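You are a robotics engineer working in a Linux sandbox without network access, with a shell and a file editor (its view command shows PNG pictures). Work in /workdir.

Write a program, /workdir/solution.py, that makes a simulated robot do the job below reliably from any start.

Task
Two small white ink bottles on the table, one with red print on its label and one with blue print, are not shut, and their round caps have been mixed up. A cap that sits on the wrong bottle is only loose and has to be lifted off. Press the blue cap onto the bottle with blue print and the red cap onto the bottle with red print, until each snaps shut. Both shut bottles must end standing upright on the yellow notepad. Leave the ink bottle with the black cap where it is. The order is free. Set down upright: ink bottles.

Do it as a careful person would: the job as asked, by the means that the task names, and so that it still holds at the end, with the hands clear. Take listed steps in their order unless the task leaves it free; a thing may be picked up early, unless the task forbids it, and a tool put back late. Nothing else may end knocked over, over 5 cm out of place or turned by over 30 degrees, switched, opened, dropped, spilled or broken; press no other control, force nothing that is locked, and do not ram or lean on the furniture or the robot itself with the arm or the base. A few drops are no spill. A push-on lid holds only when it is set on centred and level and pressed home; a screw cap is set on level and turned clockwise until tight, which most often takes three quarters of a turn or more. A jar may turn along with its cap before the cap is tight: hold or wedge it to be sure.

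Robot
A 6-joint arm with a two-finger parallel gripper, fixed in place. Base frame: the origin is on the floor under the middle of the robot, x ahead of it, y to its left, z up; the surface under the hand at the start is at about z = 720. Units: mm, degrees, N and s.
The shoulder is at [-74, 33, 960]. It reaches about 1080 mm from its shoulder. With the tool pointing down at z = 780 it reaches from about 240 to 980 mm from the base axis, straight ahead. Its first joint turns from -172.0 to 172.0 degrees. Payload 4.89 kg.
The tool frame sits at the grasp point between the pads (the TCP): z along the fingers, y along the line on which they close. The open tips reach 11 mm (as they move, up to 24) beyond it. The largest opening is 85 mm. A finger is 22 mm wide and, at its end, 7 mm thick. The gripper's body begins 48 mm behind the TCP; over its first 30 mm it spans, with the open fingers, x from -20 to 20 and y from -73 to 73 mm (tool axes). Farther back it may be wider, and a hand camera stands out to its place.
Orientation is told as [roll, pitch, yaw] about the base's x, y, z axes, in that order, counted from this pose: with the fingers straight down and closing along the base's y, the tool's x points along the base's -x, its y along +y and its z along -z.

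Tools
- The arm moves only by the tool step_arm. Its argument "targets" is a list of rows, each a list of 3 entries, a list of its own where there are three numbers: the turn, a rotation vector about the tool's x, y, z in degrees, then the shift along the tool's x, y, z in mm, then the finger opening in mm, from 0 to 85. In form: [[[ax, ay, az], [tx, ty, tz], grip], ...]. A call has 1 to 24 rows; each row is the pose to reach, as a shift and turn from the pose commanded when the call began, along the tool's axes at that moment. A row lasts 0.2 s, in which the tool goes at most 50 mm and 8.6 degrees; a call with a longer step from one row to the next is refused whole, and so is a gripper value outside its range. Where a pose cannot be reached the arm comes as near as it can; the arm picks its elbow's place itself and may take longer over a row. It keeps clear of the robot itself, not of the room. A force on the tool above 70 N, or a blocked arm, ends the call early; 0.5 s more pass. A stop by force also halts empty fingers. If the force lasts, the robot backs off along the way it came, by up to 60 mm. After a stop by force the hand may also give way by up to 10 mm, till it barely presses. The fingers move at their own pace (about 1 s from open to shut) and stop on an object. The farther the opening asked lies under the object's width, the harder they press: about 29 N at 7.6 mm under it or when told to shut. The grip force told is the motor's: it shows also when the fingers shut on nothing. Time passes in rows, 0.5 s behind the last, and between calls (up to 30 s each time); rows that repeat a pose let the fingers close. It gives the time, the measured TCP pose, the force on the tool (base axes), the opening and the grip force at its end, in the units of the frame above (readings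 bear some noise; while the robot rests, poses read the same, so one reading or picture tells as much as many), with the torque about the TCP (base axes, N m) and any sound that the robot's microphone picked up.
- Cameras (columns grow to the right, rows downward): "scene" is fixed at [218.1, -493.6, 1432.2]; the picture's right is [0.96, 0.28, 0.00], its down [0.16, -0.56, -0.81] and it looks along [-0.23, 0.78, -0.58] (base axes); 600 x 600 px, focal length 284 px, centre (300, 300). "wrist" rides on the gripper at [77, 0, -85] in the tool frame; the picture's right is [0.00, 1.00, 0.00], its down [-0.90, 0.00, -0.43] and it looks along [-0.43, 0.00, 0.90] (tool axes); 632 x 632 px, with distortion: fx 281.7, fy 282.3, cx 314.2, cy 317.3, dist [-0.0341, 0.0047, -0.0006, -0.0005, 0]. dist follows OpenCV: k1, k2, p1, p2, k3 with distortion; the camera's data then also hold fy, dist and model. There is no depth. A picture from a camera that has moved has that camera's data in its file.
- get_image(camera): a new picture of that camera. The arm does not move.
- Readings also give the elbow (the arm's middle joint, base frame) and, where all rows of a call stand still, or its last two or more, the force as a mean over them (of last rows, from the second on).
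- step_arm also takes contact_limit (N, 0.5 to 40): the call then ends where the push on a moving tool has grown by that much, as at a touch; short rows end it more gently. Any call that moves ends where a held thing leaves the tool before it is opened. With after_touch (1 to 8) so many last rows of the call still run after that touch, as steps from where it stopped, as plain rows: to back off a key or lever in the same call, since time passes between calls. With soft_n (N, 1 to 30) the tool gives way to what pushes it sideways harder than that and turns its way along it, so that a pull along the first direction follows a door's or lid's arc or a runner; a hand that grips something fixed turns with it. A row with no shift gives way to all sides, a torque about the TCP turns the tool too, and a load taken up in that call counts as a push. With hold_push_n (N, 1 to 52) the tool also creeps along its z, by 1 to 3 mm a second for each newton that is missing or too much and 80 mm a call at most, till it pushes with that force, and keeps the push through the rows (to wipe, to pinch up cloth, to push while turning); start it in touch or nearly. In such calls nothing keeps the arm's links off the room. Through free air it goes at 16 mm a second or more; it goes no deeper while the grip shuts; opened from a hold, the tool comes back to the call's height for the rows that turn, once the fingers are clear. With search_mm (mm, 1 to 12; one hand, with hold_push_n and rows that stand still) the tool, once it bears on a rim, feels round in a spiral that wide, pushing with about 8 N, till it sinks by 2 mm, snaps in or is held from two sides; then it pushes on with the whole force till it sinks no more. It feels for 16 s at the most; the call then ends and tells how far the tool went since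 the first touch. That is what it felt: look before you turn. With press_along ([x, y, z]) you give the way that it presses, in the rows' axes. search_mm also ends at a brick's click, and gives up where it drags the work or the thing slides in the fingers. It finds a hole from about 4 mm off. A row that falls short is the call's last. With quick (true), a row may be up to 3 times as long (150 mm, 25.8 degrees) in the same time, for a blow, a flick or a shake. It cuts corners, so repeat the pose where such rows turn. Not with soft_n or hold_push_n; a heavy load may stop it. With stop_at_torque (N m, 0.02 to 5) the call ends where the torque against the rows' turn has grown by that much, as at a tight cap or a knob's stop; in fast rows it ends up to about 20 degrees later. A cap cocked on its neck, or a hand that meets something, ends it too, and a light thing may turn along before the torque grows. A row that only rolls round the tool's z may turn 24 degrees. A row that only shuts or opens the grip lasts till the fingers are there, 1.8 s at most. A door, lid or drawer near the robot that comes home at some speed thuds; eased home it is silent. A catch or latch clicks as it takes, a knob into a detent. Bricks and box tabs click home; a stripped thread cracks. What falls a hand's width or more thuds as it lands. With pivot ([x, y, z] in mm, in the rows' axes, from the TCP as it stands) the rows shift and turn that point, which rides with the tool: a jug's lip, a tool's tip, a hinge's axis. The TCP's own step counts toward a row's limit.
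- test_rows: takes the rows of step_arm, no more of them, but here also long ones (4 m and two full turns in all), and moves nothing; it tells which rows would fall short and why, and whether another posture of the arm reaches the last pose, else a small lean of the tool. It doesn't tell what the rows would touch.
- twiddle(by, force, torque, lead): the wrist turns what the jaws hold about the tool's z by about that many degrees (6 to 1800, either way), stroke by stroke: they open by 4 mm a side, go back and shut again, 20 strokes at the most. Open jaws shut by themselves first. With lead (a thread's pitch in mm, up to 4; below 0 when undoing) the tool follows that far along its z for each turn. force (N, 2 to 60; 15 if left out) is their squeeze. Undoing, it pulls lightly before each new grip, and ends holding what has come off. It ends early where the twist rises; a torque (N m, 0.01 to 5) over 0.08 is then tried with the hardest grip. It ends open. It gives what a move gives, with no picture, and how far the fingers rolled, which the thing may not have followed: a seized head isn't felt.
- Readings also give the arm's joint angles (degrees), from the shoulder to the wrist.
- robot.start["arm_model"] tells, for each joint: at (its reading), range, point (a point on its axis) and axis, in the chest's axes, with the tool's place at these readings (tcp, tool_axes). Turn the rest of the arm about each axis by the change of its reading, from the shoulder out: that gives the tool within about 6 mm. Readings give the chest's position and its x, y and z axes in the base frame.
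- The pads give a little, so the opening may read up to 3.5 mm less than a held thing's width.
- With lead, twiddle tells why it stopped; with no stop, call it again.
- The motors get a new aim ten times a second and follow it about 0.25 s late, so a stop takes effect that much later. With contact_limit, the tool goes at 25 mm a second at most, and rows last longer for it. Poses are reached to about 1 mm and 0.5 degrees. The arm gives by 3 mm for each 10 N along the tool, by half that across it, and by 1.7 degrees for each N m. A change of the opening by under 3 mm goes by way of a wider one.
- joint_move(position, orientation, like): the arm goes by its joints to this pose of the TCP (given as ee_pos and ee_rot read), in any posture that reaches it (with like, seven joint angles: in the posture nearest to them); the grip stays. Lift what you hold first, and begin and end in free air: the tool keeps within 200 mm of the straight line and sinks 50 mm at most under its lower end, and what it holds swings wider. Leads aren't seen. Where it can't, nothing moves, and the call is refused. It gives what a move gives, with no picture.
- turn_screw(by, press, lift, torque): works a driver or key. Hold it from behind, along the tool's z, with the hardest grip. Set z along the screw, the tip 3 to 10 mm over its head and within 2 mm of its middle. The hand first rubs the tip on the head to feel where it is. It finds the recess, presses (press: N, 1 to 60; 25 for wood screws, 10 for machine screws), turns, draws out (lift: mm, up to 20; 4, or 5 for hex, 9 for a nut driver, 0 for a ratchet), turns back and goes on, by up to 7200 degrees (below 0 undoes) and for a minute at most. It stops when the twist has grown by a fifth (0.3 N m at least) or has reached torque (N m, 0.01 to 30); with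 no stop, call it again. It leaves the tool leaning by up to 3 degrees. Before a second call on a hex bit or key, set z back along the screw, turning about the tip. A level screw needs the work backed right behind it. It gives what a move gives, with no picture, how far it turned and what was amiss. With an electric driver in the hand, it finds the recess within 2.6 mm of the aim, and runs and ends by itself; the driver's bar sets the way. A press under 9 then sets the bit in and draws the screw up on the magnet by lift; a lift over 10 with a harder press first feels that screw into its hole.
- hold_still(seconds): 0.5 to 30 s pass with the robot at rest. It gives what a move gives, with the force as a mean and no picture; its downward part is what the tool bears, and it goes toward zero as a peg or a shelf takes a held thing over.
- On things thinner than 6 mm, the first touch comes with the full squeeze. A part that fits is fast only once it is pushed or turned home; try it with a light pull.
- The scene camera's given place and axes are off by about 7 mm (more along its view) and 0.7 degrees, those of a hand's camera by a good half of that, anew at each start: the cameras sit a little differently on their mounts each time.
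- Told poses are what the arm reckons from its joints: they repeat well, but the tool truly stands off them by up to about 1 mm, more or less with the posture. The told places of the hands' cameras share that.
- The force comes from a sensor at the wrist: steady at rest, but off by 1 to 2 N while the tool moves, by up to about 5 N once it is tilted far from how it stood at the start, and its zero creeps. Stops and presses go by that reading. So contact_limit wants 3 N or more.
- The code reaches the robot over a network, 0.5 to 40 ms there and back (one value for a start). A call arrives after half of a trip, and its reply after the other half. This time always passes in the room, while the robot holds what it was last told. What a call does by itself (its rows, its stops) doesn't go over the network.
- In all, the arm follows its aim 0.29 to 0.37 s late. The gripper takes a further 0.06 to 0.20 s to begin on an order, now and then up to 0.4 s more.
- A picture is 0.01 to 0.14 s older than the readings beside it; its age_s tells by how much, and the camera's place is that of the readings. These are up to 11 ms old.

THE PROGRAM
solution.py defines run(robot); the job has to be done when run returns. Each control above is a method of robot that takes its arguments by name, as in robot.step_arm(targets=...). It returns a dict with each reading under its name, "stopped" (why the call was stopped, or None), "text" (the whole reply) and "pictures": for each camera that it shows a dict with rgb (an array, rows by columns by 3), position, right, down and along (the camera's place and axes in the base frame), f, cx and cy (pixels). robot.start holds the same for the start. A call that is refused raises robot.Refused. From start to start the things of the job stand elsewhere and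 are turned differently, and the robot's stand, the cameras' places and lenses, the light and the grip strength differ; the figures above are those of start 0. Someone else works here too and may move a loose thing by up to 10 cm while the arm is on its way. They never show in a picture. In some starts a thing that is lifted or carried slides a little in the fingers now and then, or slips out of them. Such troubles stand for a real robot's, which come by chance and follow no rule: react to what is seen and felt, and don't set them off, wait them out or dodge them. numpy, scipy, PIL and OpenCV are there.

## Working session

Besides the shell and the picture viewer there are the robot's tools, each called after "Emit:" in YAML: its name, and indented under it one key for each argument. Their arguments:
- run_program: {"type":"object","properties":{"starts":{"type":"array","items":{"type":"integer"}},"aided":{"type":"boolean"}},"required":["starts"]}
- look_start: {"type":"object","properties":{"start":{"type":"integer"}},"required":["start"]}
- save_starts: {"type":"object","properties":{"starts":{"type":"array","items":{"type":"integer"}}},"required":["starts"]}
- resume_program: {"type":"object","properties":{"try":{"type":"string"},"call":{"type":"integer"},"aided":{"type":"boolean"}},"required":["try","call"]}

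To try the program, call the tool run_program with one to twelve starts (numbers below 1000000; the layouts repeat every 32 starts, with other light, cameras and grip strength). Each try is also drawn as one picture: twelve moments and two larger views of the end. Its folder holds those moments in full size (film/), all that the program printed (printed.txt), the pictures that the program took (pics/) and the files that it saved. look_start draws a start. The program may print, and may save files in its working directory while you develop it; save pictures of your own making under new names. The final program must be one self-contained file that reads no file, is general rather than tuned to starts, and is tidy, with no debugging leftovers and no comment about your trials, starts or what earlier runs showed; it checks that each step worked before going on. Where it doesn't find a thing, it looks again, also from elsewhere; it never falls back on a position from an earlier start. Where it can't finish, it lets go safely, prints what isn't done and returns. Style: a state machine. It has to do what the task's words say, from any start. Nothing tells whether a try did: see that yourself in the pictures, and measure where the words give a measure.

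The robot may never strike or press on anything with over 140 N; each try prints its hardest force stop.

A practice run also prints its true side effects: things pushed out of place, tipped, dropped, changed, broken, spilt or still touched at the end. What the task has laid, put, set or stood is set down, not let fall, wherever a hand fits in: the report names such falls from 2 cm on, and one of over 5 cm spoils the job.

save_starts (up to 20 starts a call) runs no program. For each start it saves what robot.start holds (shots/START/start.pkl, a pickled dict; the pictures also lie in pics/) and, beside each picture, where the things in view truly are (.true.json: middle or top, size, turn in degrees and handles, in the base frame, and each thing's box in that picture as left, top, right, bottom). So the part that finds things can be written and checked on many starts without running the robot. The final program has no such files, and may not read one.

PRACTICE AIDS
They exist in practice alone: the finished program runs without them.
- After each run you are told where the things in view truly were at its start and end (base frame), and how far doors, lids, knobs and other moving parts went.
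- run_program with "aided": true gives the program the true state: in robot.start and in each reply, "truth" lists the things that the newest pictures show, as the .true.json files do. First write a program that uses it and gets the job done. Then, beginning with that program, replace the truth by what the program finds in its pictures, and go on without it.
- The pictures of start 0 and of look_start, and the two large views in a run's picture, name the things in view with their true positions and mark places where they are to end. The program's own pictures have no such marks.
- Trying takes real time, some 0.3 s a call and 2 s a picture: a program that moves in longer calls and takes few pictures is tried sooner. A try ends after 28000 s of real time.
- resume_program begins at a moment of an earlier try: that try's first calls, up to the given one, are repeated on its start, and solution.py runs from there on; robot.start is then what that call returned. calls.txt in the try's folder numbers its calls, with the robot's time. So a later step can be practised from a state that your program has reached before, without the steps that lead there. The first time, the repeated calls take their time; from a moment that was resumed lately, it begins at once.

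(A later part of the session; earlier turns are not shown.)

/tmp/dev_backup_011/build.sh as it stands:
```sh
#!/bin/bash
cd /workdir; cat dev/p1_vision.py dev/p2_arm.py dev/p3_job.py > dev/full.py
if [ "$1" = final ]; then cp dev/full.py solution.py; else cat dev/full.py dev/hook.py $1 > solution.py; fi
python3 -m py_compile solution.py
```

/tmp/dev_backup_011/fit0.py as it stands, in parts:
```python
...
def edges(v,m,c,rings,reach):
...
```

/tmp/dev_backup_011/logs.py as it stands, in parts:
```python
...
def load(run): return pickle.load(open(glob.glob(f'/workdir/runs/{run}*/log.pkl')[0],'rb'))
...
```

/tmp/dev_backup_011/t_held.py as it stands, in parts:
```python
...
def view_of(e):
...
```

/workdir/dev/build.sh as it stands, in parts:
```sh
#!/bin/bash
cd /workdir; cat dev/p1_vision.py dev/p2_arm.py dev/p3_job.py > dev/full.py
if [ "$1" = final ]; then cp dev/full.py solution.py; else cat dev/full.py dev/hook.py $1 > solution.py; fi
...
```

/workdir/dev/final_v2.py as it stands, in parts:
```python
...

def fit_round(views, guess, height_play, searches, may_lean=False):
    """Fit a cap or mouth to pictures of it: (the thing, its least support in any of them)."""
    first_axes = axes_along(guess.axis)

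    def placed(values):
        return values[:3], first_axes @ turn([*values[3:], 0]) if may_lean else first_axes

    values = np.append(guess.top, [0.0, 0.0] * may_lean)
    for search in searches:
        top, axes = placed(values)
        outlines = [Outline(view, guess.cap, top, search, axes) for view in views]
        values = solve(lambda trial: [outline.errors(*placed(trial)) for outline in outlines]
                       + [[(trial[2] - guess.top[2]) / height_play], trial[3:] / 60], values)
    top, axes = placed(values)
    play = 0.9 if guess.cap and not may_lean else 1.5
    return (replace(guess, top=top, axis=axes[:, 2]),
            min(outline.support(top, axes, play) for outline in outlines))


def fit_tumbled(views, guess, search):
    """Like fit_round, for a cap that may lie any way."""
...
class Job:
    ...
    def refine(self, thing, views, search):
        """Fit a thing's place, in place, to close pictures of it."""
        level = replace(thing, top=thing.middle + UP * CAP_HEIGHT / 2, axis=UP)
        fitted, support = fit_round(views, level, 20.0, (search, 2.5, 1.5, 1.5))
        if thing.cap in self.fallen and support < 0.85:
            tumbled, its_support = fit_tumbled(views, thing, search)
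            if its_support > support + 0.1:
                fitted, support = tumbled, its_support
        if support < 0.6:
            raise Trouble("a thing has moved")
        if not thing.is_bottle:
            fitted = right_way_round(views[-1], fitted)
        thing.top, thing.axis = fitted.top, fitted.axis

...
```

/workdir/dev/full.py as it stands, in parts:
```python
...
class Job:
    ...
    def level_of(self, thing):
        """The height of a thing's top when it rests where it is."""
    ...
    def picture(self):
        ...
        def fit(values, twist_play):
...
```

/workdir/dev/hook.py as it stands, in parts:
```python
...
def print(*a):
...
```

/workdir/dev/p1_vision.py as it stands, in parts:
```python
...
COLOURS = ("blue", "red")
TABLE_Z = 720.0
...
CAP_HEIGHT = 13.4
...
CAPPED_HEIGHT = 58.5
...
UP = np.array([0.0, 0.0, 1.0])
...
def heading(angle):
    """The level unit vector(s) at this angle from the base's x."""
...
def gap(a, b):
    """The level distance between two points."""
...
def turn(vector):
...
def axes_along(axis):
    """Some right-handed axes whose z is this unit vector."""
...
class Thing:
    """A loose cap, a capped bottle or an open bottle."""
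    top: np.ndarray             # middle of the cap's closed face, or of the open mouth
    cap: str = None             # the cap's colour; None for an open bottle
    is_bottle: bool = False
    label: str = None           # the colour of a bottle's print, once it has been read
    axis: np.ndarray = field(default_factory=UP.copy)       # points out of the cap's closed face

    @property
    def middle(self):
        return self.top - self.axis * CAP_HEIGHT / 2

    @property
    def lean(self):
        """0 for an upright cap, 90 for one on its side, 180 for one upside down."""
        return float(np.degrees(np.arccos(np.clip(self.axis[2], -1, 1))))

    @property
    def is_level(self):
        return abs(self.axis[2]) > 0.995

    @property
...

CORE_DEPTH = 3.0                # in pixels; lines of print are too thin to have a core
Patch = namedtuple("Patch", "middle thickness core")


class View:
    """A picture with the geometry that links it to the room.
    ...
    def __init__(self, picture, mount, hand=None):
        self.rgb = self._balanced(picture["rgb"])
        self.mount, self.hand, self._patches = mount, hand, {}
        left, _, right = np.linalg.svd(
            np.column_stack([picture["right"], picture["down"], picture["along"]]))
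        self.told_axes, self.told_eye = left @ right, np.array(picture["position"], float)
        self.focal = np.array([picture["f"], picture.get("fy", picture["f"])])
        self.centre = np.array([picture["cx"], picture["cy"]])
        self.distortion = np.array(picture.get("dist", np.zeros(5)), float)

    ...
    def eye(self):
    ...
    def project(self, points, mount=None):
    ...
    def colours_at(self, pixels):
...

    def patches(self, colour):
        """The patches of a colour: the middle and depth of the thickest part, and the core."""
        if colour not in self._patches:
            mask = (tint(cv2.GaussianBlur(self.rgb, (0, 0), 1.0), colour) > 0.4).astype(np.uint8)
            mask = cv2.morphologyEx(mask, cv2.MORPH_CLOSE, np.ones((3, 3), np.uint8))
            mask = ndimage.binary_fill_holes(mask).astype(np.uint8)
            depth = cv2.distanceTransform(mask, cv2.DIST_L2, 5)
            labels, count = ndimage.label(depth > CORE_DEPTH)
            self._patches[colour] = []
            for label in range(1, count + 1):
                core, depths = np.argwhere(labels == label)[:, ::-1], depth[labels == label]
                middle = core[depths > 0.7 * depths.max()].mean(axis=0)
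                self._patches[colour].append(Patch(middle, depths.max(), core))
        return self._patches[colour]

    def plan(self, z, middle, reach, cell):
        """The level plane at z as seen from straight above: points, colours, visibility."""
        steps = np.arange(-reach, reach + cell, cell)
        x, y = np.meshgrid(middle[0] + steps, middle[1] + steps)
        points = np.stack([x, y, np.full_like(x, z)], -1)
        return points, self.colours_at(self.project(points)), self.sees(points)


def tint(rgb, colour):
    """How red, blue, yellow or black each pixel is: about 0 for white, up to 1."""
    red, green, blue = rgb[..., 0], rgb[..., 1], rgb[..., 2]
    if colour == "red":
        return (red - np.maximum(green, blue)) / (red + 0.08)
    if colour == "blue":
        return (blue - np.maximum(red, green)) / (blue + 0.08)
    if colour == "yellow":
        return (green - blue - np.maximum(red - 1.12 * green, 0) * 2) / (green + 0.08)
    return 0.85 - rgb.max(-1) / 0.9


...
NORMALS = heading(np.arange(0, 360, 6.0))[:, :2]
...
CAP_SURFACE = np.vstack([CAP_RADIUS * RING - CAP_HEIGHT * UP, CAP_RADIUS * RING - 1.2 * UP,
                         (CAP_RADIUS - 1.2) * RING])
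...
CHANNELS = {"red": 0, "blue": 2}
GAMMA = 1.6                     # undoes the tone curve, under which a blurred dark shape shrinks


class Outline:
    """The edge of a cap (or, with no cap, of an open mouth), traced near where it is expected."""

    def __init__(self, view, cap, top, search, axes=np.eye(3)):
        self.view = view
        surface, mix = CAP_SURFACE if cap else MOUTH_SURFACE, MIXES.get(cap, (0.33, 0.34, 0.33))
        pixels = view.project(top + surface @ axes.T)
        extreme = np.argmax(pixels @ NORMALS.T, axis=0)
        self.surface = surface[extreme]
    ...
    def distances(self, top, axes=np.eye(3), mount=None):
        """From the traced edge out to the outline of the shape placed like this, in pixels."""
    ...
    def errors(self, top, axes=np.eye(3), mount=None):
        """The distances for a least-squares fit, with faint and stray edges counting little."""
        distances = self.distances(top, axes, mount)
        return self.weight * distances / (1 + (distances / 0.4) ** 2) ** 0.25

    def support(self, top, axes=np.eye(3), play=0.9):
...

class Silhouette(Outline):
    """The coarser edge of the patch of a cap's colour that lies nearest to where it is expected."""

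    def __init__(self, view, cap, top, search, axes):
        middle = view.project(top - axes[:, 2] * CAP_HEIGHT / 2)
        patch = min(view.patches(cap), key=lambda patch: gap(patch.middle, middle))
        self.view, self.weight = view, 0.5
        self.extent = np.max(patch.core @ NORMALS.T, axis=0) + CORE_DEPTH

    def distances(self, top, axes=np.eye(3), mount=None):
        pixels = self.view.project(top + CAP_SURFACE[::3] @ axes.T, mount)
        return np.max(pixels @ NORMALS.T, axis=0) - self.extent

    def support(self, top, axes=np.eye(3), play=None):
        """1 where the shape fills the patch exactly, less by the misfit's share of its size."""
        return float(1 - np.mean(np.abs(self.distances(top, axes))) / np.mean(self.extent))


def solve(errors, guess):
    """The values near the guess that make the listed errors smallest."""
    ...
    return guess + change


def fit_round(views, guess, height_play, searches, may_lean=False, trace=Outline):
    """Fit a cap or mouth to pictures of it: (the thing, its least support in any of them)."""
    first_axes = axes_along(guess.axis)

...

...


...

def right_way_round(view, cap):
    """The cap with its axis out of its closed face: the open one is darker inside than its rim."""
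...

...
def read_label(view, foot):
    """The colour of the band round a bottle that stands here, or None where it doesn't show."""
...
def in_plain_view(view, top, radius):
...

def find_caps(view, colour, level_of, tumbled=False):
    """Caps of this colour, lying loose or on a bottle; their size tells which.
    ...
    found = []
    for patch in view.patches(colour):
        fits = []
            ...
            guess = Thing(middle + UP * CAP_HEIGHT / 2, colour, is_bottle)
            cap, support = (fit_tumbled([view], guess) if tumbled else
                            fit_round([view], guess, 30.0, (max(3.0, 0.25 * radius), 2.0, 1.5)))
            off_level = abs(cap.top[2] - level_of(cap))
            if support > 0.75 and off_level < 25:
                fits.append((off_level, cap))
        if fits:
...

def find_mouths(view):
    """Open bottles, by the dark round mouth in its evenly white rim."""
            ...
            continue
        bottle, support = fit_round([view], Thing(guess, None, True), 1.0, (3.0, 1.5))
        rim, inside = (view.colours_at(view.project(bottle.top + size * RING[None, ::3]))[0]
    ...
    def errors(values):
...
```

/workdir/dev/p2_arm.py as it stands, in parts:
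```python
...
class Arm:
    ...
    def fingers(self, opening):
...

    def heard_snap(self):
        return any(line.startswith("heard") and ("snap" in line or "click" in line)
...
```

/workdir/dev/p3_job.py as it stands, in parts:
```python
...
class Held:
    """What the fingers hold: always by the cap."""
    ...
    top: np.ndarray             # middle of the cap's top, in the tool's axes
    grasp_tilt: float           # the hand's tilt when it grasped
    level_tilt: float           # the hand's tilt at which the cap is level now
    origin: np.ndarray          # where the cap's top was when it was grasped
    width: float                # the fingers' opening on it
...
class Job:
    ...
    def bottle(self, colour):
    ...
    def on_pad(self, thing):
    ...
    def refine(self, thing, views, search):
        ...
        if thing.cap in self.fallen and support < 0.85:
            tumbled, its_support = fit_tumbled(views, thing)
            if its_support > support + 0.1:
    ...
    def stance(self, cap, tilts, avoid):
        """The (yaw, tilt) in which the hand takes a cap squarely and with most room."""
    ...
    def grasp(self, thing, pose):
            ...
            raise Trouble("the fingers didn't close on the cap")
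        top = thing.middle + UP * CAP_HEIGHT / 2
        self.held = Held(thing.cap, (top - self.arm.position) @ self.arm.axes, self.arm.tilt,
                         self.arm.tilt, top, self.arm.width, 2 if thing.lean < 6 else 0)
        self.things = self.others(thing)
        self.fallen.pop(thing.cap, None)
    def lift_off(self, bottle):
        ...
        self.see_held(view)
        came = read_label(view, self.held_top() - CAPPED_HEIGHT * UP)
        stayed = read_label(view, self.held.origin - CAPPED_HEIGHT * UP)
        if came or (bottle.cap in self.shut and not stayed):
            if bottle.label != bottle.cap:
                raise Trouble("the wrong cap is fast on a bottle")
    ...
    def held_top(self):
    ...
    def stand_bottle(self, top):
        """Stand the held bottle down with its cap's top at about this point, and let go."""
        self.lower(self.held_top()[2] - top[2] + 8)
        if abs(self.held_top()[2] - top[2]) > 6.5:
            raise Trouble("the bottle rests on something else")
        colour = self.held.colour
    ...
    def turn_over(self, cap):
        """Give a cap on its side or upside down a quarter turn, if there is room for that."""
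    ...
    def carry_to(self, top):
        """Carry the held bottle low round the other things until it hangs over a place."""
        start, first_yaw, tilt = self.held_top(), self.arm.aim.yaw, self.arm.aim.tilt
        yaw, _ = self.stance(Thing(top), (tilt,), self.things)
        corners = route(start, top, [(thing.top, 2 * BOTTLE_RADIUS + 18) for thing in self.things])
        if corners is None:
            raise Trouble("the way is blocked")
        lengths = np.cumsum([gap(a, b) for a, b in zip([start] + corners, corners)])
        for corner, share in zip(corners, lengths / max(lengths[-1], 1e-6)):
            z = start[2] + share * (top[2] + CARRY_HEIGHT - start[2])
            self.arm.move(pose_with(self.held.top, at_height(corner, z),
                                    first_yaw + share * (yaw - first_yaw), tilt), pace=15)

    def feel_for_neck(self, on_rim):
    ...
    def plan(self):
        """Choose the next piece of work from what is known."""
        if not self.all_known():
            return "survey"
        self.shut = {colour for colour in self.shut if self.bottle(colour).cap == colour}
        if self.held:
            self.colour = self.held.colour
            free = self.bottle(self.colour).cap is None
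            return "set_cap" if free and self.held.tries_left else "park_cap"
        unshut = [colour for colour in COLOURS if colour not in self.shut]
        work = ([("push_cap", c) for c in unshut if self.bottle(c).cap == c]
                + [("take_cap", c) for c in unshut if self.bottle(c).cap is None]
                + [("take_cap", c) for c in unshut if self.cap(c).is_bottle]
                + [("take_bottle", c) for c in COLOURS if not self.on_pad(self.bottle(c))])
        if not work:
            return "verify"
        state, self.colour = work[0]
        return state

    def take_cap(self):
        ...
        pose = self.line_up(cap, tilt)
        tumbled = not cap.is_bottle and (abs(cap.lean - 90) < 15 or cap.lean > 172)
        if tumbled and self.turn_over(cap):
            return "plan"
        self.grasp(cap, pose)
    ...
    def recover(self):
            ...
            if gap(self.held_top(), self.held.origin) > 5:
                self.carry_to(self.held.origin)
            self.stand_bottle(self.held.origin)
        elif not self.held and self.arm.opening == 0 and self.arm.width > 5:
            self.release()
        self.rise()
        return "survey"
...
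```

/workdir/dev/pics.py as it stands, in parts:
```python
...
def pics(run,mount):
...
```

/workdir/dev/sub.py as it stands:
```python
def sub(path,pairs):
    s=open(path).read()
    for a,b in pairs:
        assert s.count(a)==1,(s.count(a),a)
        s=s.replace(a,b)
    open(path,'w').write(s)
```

View /tmp/a.png

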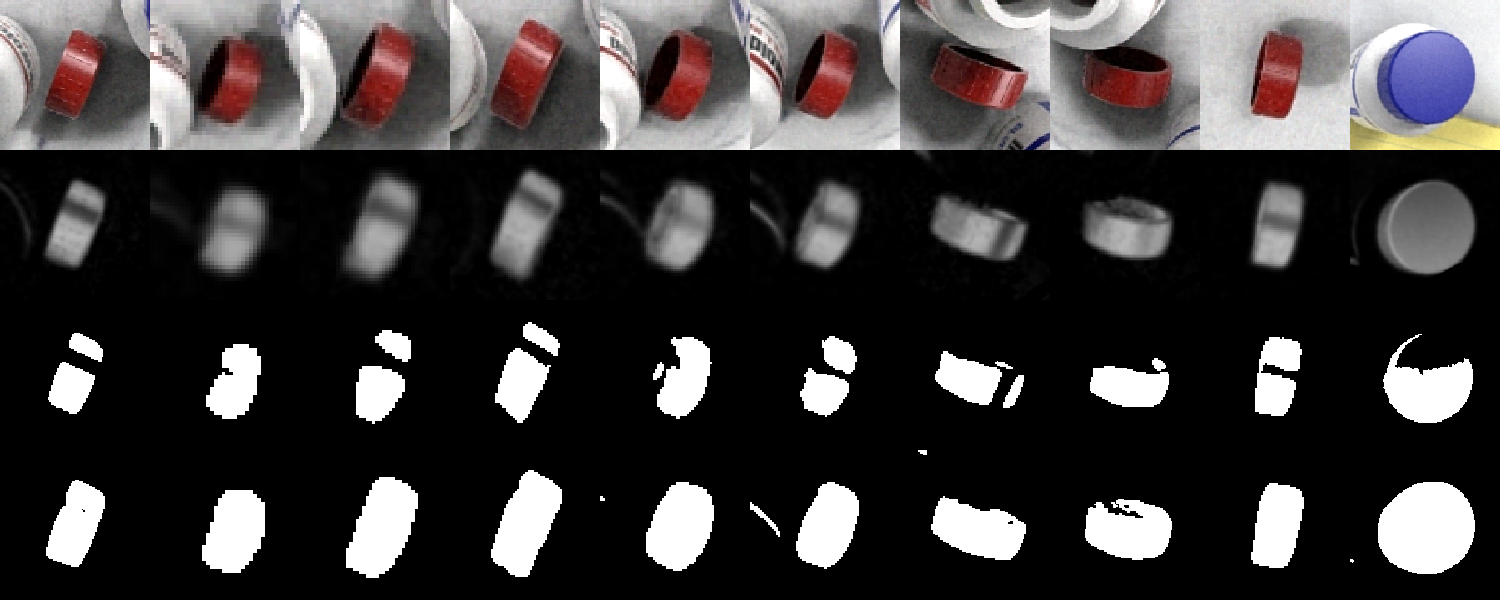

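```bash
cd /workdir/dev && python3 - <<'EOF'
from sub import sub
sub('p1_vision.py',[('colour) > 0.4).astype(np.uint8)','colour) > 0.2).astype(np.uint8)'),('return 0.85 - rgb.max(-1) / 0.9','return 0.6 - rgb.max(-1)')])
EOF
./build.sh; time python3 t_tum3.py 023_start5192 011 012 013 014 016 022_start59; python3 t_tum3r.py | cut -c1-170 | awk '!/^023/ || ++n<=14' | head -50
```

```text
023_start5192 113 904 ups 0 [265. 685. 736.] 90 [('L', 0.986, 0.72, -8, -11, 95), ('B', 0.958, 0.83, -46, -44, 68)]
023_start5192 118 1101 ups 0 [265. 685. 736.] 90 [('L', 0.956, 0.58, -10, -12, 92), ('B', 0.87, 0.62, -39, -15, 91)]
023_start5192 122 1084 ups 0 [265. 685. 736.] 90 [('L', 0.966, 0.72, -10, -14, 91), ('B', 0.877, 0.3, -19, -18, 92)]
023_start5192 125 976 ups 0 [265. 685. 736.] 90 [('L', 0.985, 0.75, -9, -10, 79), ('B', 0.932, 0.73, -48, -32, 79)]
023_start5192 129 952 ups 0 [265. 685. 736.] 90 [('L', 0.984, 0.58, -2, -11, 58), ('B', 0.906, 0.87, -41, -27, 90)]
023_start5192 150 1100 ups 0 [265. 685. 736.] 90 [('L', 0.961, 0.67, -14, -12, 92), ('B', 0.877, 0.58, -38, -14, 92)]
023_start5192 181 1099 ups 0 [265. 685. 736.] 90 [('L', 0.966, 0.67, -9, -12, 91), ('B', 0.884, 0.55, -45, -15, 90)]
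023_start5192 191 953 ups 0 [265. 685. 736.] 90 [('L', 0.982, 0.52, -4, -10, 58), ('B', 0.908, 0.65, -32, -27, 84)]
023_start5192 194 912 ups 0 [265. 685. 736.] 90 [('L', 0.985, 0.63, -2, -9, 90), ('B', 0.921, 0.62, -44, -34, 90)]
023_start5192 197 993 ups 0 [265. 685. 736.] 90 [('L', 0.984, 0.52, -5, -13, 91), ('B', 0.889, 0.52, -46, -23, 90)]
023_start5192 201 913 ups 0 [265. 685. 736.] 90 [('L', 0.953, 0.58, -12, -10, 85), ('B', 0.91, 0.42, -32, -29, 60)]
023_start5192 204 913 ups 0 [265. 685. 736.] 90 [('L', 0.92, 0.58, -11, -15, 91), ('B', 0.839, 0.32, -34, -33, 73)]
023_start5192 207 900 ups 0 [265. 685. 736.] 90 [('L', 0.981, 0.5, -7, -4, 93), ('B', 0.966, 0.47, -46, -39, 88)]
023_start5192 211 900 ups 0 [265. 685. 736.] 90 [('L', 0.984, 0.5, -5, -9, 91), ('B', 0.963, 0.48, -42, -43, 94)]
012_start32 72 862 ups 0 [298. 667. 736.] 90 [('L', 0.979, 0.75, -1, -4, 85), ('B', 0.977, 0.75, -42, -43, 85)]
160 111 561
(0.956, 0.88, -5, '014_start47', 145, 'red', False, array([912., 495., 731.]), 48)
(0.927, 0.47, 6, '011_start34', 42, 'red', True, array([651., 446., 788.]), 122)
(0.926, 0.47, 5, '013_start34', 42, 'red', True, array([651., 446., 787.]), 125)
(0.91, 0.5, -15, '011_start34', 128, 'red', False, array([918., 913., 722.]), 124)
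(0.897, 0.3, -15, '013_start34', 221, 'red', False, array([920., 912., 721.]), 91)
(0.895, 0.0, 48, '014_start37', 172, 'red', True, array([203., 837., 830.]), 119)
(0.893, 0.22, 3, '016_start70', 107, 'blue', True, array([ 131., 1119.,  784.]), 116)
(0.89, 0.35, -15, '013_start34', 195, 'red', False, array([920., 914., 721.]), 93)
(0.889, 0.23, -18, '011_start34', 102, 'red', False, array([918., 910., 719.]), 70)
(0.887, 0.1, 38, '014_start37', 176, 'red', True, array([233., 832., 813.]), 66)
(0.883, 0.0, 73, '014_start37', 176, 'red', False, array([232., 833., 811.]), 115)
(0.88, 0.07, 50, '014_start37', 169, 'red', True, array([263., 824., 828.]), 84)
(0.875, 0.0, 63, '016_start69', 140, 'red', True, array([137., 863., 846.]), 128)
(0.874, 0.23, 2, '011_start37', 213, 'blue', True, array([  83., 1179.,  783.]), 111)
(0.874, 0.4, 11, '011_start37', 249, 'blue', True, array([  85., 1162.,  790.]), 95)
(0.873, 0.23, 8, '011_start37', 237, 'blue', True, array([  85., 1162.,  789.]), 116)
(0.873, 0.37, 13, '011_start37', 261, 'blue', True, array([  88., 1158.,  792.]), 94)
(0.873, 0.02, 61, '014_start37', 137, 'red', True, array([139., 864., 843.]), 129)
(0.872, 0.18, 2, '011_start37', 153, 'blue', True, array([  82., 1176.,  784.]), 124)
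(0.872, 0.2, 2, '014_start37', 163, 'blue', True, array([  81., 1173.,  783.]), 116)
(0.871, 0.18, 2, '011_start37', 225, 'blue', True, array([  79., 1169.,  783.]), 116)
(0.87, 0.18, 2, '011_start37', 129, 'blue', True, array([  92., 1163.,  784.]), 122)
(0.87, 0.35, 13, '011_start37', 273, 'blue', True, array([  89., 1159.,  792.]), 99)
(0.87, 0.32, 14, '011_start37', 285, 'blue', True, array([  86., 1158.,  792.]), 89)
(0.87, 0.45, 7, '014_start37', 258, 'blue', True, array([  82., 1165.,  786.]), 100)
real	1m57.257s
user	3m39.935s
sys	0m2.485s
```

```bash
cd /workdir/dev && python3 - <<'EOF'
from sub import sub
s=open('p1_vision.py').read()
a=s.index('    def patches(self'); b=s.index('    def plan(self')
c=s.index('class Silhouette'); d=s.index('def solve')
e=s.index('def fit_round'); f=s.index('def right_way_round')
g=s.index('def find_caps'); h=s.index('def find_mouths')
sub('p1_vision.py',[
(s[a:b],''),
(s[c:d],''),
('''CORE_DEPTH = 3.0                # in pixels; lines of print are too thin to have a core
Patch = namedtuple("Patch", "middle thickness core")


''',''),
(', self._patches = mount, hand, {}',' = mount, hand'),
(s[e:f],'''def fit_level(views, guess, height_play, searches):
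    """Fit a level cap or mouth to pictures of it: (the thing, its least support in any of them)."""
    top = guess.top
    for search in searches:
        outlines = [Outline(view, guess.cap, top, search) for view in views]
        top = solve(lambda trial: [outline.errors(trial) for outline in outlines]
                    + [[(trial[2] - guess.top[2]) / height_play]], top)
    return (replace(guess, top=top, axis=UP.copy()),
            min(outline.support(top, play=0.9 if guess.cap else 1.5) for outline in outlines))


Patch = namedtuple("Patch", "middle thickness extent")


def find_patches(view, colour):
    """The patches of a colour, without thin lines, measured in pixels.

    `middle` and `thickness` tell of the thickest part, `extent` how far it reaches along NORMALS.
    """
    mask = (tint(cv2.GaussianBlur(view.rgb, (0, 0), 1.0), colour) > 0.2).astype(np.uint8)
    mask = ndimage.binary_fill_holes(cv2.morphologyEx(mask, cv2.MORPH_CLOSE, np.ones((3, 3))))
    depth = ndimage.distance_transform_edt(mask)
    from_core, nearest = ndimage.distance_transform_edt(depth <= 3, return_indices=True)
    cores, count = ndimage.label(depth > 3)
    labels = cores[tuple(nearest)] * (mask & (from_core < 5))
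    patches = []
    for label in range(1, count + 1):
        pixels, depths = np.argwhere(labels == label)[:, ::-1], depth[labels == label]
        patches.append(Patch(pixels[depths > 0.7 * depths.max()].mean(axis=0), depths.max(),
                             np.max(pixels @ NORMALS.T, axis=0) + 0.2))
    return patches


def fit_tumbled(views, patches, guess):
    """Fit a cap that may lie any way to its patch in each picture.

    Returns the cap and its worst misfit in any of them, as a share of its size.
    """
    def misfits(middle, axes):
        surface = middle + (CAP_SURFACE[::3] + UP * CAP_HEIGHT / 2) @ axes.T
        return np.array([np.max(view.project(surface) @ NORMALS.T, axis=0) - patch.extent
                         for view, patch in zip(views, patches)])

    fits, sides = [], heading(np.arange(0, 360, 45.0))
    for first in map(axes_along, (guess.axis, *sides[:4], *(0.5 * sides[::2] + 0.866 * UP))):
        values = solve(lambda trial: [*softened(misfits(trial[:3], first @ turn([*trial[3:], 0]))),
                                      [(trial[2] - guess.middle[2]) / 10]],
                       np.append(guess.middle, [0.0, 0.0]))
        axes = first @ turn([*values[3:], 0])
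        shares = np.abs(misfits(values[:3], axes)).mean(axis=1) / [p.extent.mean() for p in patches]
        fits.append((replace(guess, top=values[:3] + axes[:, 2] * CAP_HEIGHT / 2, axis=axes[:, 2]),
                     shares.max()))
    return min(fits, key=lambda fit: fit[1])


'''),
('''        distances = self.distances(top, axes, mount)
        return self.weight * distances / (1 + (distances / 0.4) ** 2) ** 0.25
''','''        return self.weight * softened(self.distances(top, axes, mount))
'''),
('''class Outline:''','''def softened(distances):
    return distances / (1 + (distances / 0.4) ** 2) ** 0.25


class Outline:'''),
('''    for patch in view.patches(colour):''','''    for patch in find_patches(view, colour):'''),
('''            cap, support = (fit_tumbled([view], guess) if tumbled else
                            fit_round([view], guess, 30.0, (max(3.0, 0.25 * radius), 2.0, 1.5)))
            off_level = abs(cap.top[2] - level_of(cap))
            if support > 0.75 and off_level < 25:
''','''            if tumbled:
                cap, misfit = fit_tumbled([view], [patch], guess)
                fitting = misfit < MISFIT
            else:
                cap, support = fit_level([view], guess, 30.0, (max(3.0, 0.25 * radius), 2.0, 1.5))
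                fitting = support > 0.75
            off_level = abs(cap.top[2] - level_of(cap))
            if fitting and off_level < 25:
'''),
('fit_round([view], Thing(guess, None, True)','fit_level([view], Thing(guess, None, True)'),
('''GAMMA = 1.6 ''','''MISFIT = 0.05                   # how far a tumbled cap's patch may differ from its shape
GAMMA = 1.6 '''),
])
EOF
./build.sh; cat > t_tum3.py <<'EOF'
import glob,sys,pickle,time
import full
from pics import *
from multiprocessing import Pool
ft0=full.fit_tumbled
def cands(v,col):
    rec=[]
    def ft(views,patches,guess):
        f,m=ft0(views,patches,guess); rec.append((f,m,f.top[2]-TABLE_Z-f.height,v.project(f.middle))); return f,m
    full.fit_tumbled=ft
    find_caps(v,col,lambda t:TABLE_Z+t.height,True)
    return rec
def one(run):
    out=[]
    if run.startswith('023'):
        items=[(v,v.n,[((265,685,736),90),((218,672,772),0)],None) for v in pics(run,load('024_start5192')[-1]['mount']) if 112<v.n<260 or v.n>540]
    else:
        items=[(view_of(e),e['n'],[(t['centre'],t.get('tilt',0)) for t in e['truth'] if t['name']=='refill pot cap'],e['held']) for e in load(run) if e.get('truth') and e['mount'].any()]
    for v,n,caps,held in items:
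        if v.eye[2]<860 or held: continue
        for col in COLOURS:
            ups=find_caps(v,col,lambda t:TABLE_Z+t.height)
            tum=[(np.array(c,float),tilt) for c,tilt in caps if 8<tilt<172 and in_plain_view(v,np.array(c,float),18) and tint(v.colours_at(v.project(np.array(c,float))[None,None]),col)[0,0]>.2]
            if ups and not tum: continue
            out.append((run,n,col,round(v.eye[2]),len(ups),[(c,t,v.project(c)) for c,t in tum],cands(v,col),[v.project(np.array(c,float)) for c,t in caps]))
    return out
if __name__=='__main__':
    runs=[os.path.basename(p) for q in sys.argv[1:] for p in sorted(glob.glob('/workdir/runs/%s*'%q))]
    R=sum(Pool(2).map(one,runs,1),[])
    F=[];n=0;G=[]
    for run,k,col,z,ups,tum,rec,cpx in R:
        for r in rec:
            if not any(gap(r[3],c)<18 for c in cpx) and abs(r[2])<25: F.append((round(r[1],3),round(r[2]),run,k,col,r[0].is_bottle,r[0].middle.round(),round(r[0].lean)))
        for c,tilt,px in tum:
            n+=1
            m=[r for r in rec if gap(r[3],px)<18]
            good=[r for r in m if r[1]<MISFIT and abs(r[2])<25]
            best=min(good,key=lambda r:abs(r[2])) if good else None
            if best and best[0].is_bottle==(c[2]>755): G.append((best[1],best[0].middle[2]-c[2],abs(min(best[0].lean,180-best[0].lean)-min(tilt,180-tilt)),z))
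            else: print(run,k,z,'ups',ups,c,tilt,[('B' if r[0].is_bottle else 'L',round(r[1],3),round(r[2]),round(r[0].lean)) for r in m])
    print(n,len(G),len(F)); print(np.percentile(np.array(G)*[100,1,1,1],(0,10,50,90,100),axis=0))
    for f in sorted(F,key=lambda f:f[0])[:10]: print(f)
EOF
time python3 t_tum3.py 023_start5192 011 012 013 014 016 022_start59 | cut -c1-150 | tail -50
```

```text
023_start5192 204 913 ups 0 [265. 685. 736.] 90 [('L', np.float64(0.075), -14, 90), ('B', np.float64(0.081), -48, 63)]
116 115 77
[[   0.3   -18.9     0.12  862.  ]
 [   0.52  -11.75    0.77  900.  ]
 [   1.07   -2.13    2.66  952.  ]
 [   1.93    1.12   20.29 1094.2 ]
 [   4.43    6.98   38.42 1113.  ]]
(np.float64(0.038), 0, '014_start47', 145, 'red', False, array([907., 492., 737.]), 46)
(np.float64(0.068), -21, '011_start34', 102, 'red', False, array([920., 928., 716.]), 60)
(np.float64(0.068), -23, '011_start34', 128, 'red', False, array([871., 896., 708.]), 16)
(np.float64(0.068), -22, '013_start34', 195, 'red', False, array([922., 928., 715.]), 60)
(np.float64(0.068), -20, '013_start34', 221, 'red', False, array([920., 922., 717.]), 59)
(np.float64(0.074), -15, '011_start34', 128, 'red', False, array([918., 918., 720.]), 34)
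(np.float64(0.075), -1, '011_start34', 42, 'red', True, array([658., 451., 781.]), 123)
(np.float64(0.077), -6, '013_start34', 42, 'red', True, array([663., 454., 776.]), 124)
(np.float64(0.172), 17, '014_start37', 163, 'blue', False, array([  63., 1208.,  754.]), 100)
(np.float64(0.173), 18, '011_start37', 153, 'blue', False, array([  63., 1208.,  755.]), 100)
real	2m29.451s
user	4m40.628s
sys	0m2.539s
```

```bash
cd /workdir/dev && python3 - <<'EOF'
from sub import sub
s=open('p1_vision.py').read()
e=s.index('def fit_level'); f=s.index('Patch = namedtuple')
sub('p1_vision.py',[
(s[e:f],'''def fit_round(views, guess, height_play, searches, may_lean=False):
    """Fit a cap or mouth to its edges: (the thing, its least support in any of the pictures)."""
    first_axes = axes_along(guess.axis)

    def placed(values):
        return values[:3], first_axes @ turn([*values[3:], 0]) if may_lean else first_axes

    values = np.append(guess.top, [0.0, 0.0] * may_lean)
    for search in searches:
        top, axes = placed(values)
        outlines = [Outline(view, guess.cap, top, search, axes) for view in views]
        values = solve(lambda trial: [outline.errors(*placed(trial)) for outline in outlines]
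                       + [[(trial[2] - guess.top[2]) / height_play], trial[3:] / 60], values)
    top, axes = placed(values)
    play = 0.9 if guess.cap and not may_lean else 1.5
    return (replace(guess, top=top, axis=axes[:, 2]),
            min(outline.support(top, axes, play) for outline in outlines))


'''),
('fit_level([view], guess','fit_round([view], guess'),
('fit_level([view], Thing','fit_round([view], Thing'),
('''def fit_tumbled(views, patches, guess):
    """Fit a cap that may lie any way to its patch in each picture.

    Returns the cap and its worst misfit in any of them, as a share of its size.
    """''','''def fit_patches(views, patches, guess):
    """Fit a cap that may lie any way to its patch in each picture: (the cap, whether it fits)."""'''),
('''        axes = first @ turn([*values[3:], 0])
        shares = np.abs(misfits(values[:3], axes)).mean(axis=1) / [p.extent.mean() for p in patches]
        fits.append((replace(guess, top=values[:3] + axes[:, 2] * CAP_HEIGHT / 2, axis=axes[:, 2]),
                     shares.max()))
    return min(fits, key=lambda fit: fit[1])
''','''        middle, axes = values[:3], first @ turn([*values[3:], 0])
        shares = np.abs(misfits(middle, axes)).mean(axis=1) / [p.extent.mean() for p in patches]
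        fits.append((shares.max(), middle, axes[:, 2] * np.copysign(1, axes[2, 2])))
    share, middle, axis = min(fits, key=lambda fit: fit[0])
    return replace(guess, top=middle + axis * CAP_HEIGHT / 2, axis=axis), share < 0.055


def fit_tumbled(views, guess, search):
    """Like fit_round, for a cap that may have tumbled: by its patches, or else by its edges."""
    patches = [min(find_patches(view, guess.cap), default=None,
                   key=lambda patch: gap(patch.middle, view.project(guess.middle)))
               for view in views]
    if all(patches):
        cap, fitting = fit_patches(views, patches, guess)
        if fitting:
            return cap, 1.0
    return fit_round(views, guess, 20.0, (search, search / 2, 2.0, 1.5), may_lean=True)
'''),
('''                cap, misfit = fit_tumbled([view], [patch], guess)
                fitting = misfit < MISFIT
''','''                cap, fitting = fit_patches([view], [patch], guess)
'''),
('''MISFIT = 0.05                   # how far a tumbled cap's patch may differ from its shape
''',''),
])
sub('p2_arm.py',[
('''    def heard_snap(self):''','''    def lost_hold(self):
        return "left the tool" in (self.reading["stopped"] or "")

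    def heard_snap(self):'''),
])
sub('p3_job.py',[
('fit_tumbled(views, thing)','fit_tumbled(views, thing, search)'),
('''    grasp_tilt: float           # the hand's tilt when it grasped
    level_tilt: float           # the hand's tilt at which the cap is level now
''','''    grasp_tilt: float           # the hand's tilt at which the cap was level as it was grasped
    level_tilt: float           # the same now, after any twist between the pads
'''),
('''        top = thing.middle + UP * CAP_HEIGHT / 2
        self.held = Held(thing.cap, (top - self.arm.position) @ self.arm.axes, self.arm.tilt,
                         self.arm.tilt, top, self.arm.width, 2 if thing.lean < 6 else 0)
''','''        top, tilt = thing.middle + UP * CAP_HEIGHT / 2, self.arm.tilt
        if 6 <= thing.lean < 35:
            top, tilt = thing.top, tilt + np.degrees(np.arcsin(thing.axis @ heading(pose.yaw)))
        self.held = Held(thing.cap, (top - self.arm.position) @ self.arm.axes, tilt, tilt, top,
                         self.arm.width, tries_left=2 if thing.lean < 6 else 0)
'''),
('''        came = read_label(view, self.held_top() - CAPPED_HEIGHT * UP)
        stayed = read_label(view, self.held.origin - CAPPED_HEIGHT * UP)
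        if came or (bottle.cap in self.shut and not stayed):
''','''        came = bottle.is_level and read_label(view, self.held_top() - CAPPED_HEIGHT * UP)
        stayed = bottle.is_level and read_label(view, self.held.origin - CAPPED_HEIGHT * UP)
        if came or (bottle.cap in self.shut and not stayed):
'''),
('''        if abs(self.held_top()[2] - top[2]) > 6.5:
''','''        if not -6.5 < self.held_top()[2] - top[2] < 10:
'''),
('''        """Carry the held bottle low round the other things until it hangs over a place."""
        start, first_yaw, tilt = self.held_top(), self.arm.aim.yaw, self.arm.aim.tilt
        yaw, _ = self.stance(Thing(top), (tilt,), self.things)
''','''        """Carry the held bottle low round the other things until it hangs over a place.

        One that leans is brought upright on the way, where the arm's reach allows it.
        """
        start, first = self.held_top(), self.arm.aim
        try:
            yaw, tilt = self.stance(Thing(top), (self.held.level_tilt,), self.things)
        except OutOfReach:
            yaw, tilt = self.stance(Thing(top), (first.tilt,), self.things)
'''),
('''                                    first_yaw + share * (yaw - first_yaw), tilt), pace=15)
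''','''                                    first.yaw + share * (yaw - first.yaw),
                                    first.tilt + share * (tilt - first.tilt)), pace=15)
'''),
('''        """Choose the next piece of work from what is known."""
''','''        """Choose the next piece of work from what is known.

        A tumbled cap comes last: the other bottle may stand in its way until it is on the pad.
        """
'''),
('''        unshut = [colour for colour in COLOURS if colour not in self.shut]
''','''        shut = [colour for colour in COLOURS if colour in self.shut]
        unshut = [colour for colour in COLOURS if colour not in self.shut]
'''),
('''                + [("take_bottle", c) for c in COLOURS if not self.on_pad(self.bottle(c))])
        if not work:
            return "verify"
        state, self.colour = work[0]
''','''                + [("take_bottle", c) for c in shut if not self.on_pad(self.bottle(c))])
        if not work:
            return "verify"
        state, self.colour = min(work, key=lambda piece: self.cap(piece[1]).has_tumbled)
'''),
('''        tumbled = not cap.is_bottle and (abs(cap.lean - 90) < 15 or cap.lean > 172)
        if tumbled and self.turn_over(cap):
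''','''        if (cap.has_tumbled and (abs(cap.lean - 90) < 15 or cap.lean > 172)
                and self.turn_over(cap)):
'''),
('''        if self.held:
            self.arm.fingers(0)
            if self.arm.width < self.held.width - 3.5:
''','''        if self.held:
            slipped = self.arm.lost_hold()
            self.arm.fingers(0)
            if slipped or self.arm.width < self.held.width - 3.5:
'''),
('''                self.carry_to(self.held.origin)
            self.stand_bottle(self.held.origin)
        elif not self.held and self.arm.opening == 0 and self.arm.width > 5:
''','''                self.carry_to(self.held.origin)
            self.fallen[self.held.colour] = self.held.origin
            self.stand_bottle(self.held.origin)
        elif not self.held and self.arm.opening == 0:
'''),
])
sub('p1_vision.py',[
('''    @property
    def height(self):''','''    @property
    def has_tumbled(self):
        return not self.is_bottle and self.lean > 35

    @property
    def height(self):'''),
])
EOF
./build.sh; sed -n '/^def fit_patches/,/^def right_way/p' p1_vision.py; time python3 t_caps.py 010 015 016 019 020 021 022 > /tmp/caps2.txt; head -1 /tmp/caps2.txt; grep -c MISS /tmp/caps2.txt; grep -v MISS /tmp/caps2.txt | head -30; diff <(grep MISS /tmp/caps.txt) <(grep MISS /tmp/caps2.txt | grep -v '^022') | grep '^[<>]'
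```

```text
def fit_patches(views, patches, guess):
    """Fit a cap that may lie any way to its patch in each picture: (the cap, whether it fits)."""
    def misfits(middle, axes):
        surface = middle + (CAP_SURFACE[::3] + UP * CAP_HEIGHT / 2) @ axes.T
        return np.array([np.max(view.project(surface) @ NORMALS.T, axis=0) - patch.extent
                         for view, patch in zip(views, patches)])

    fits, sides = [], heading(np.arange(0, 360, 45.0))
    for first in map(axes_along, (guess.axis, *sides[:4], *(0.5 * sides[::2] + 0.866 * UP))):
        values = solve(lambda trial: [*softened(misfits(trial[:3], first @ turn([*trial[3:], 0]))),
                                      [(trial[2] - guess.middle[2]) / 10]],
                       np.append(guess.middle, [0.0, 0.0]))
        middle, axes = values[:3], first @ turn([*values[3:], 0])
        shares = np.abs(misfits(middle, axes)).mean(axis=1) / [p.extent.mean() for p in patches]
        fits.append((shares.max(), middle, axes[:, 2] * np.copysign(1, axes[2, 2])))
    share, middle, axis = min(fits, key=lambda fit: fit[0])
    return replace(guess, top=middle + axis * CAP_HEIGHT / 2, axis=axis), share < 0.055


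def fit_tumbled(views, guess, search):
    """Like fit_round, for a cap that may have tumbled: by its patches, or else by its edges."""
    patches = [min(find_patches(view, guess.cap), default=None,
                   key=lambda patch: gap(patch.middle, view.project(guess.middle)))
               for view in views]
    if all(patches):
        cap, fitting = fit_patches(views, patches, guess)
        if fitting:
            return cap, 1.0
    return fit_round(views, guess, 20.0, (search, search / 2, 2.0, 1.5), may_lean=True)


def right_way_round(view, cap):
2029 3051 [-18.2  -14.39  -5.84  -0.47   1.21   4.78   6.21]
42
2029 3051 [-18.2  -14.39  -5.84  -0.47   1.21   4.78   6.21]
019_start24 18 FALSE red False [832. 266. 719.]
019_start24 21 FALSE red False [831. 266. 724.]
021_start48 3 FALSE black True [410. 681. 776.]
021_start54 27 FALSE red False [301. 730. 726.]
021_start59 90 FALSE red False [406. 723. 718.]
> 015_start40 89 MISS [510. 682. 772.] 159
> 015_start44 6 MISS [686. 262. 727.] 452
> 019_start17 42 MISS [460. 751. 772.] 335
real	5m34.081s
user	10m45.559s
sys	0m9.766s
```

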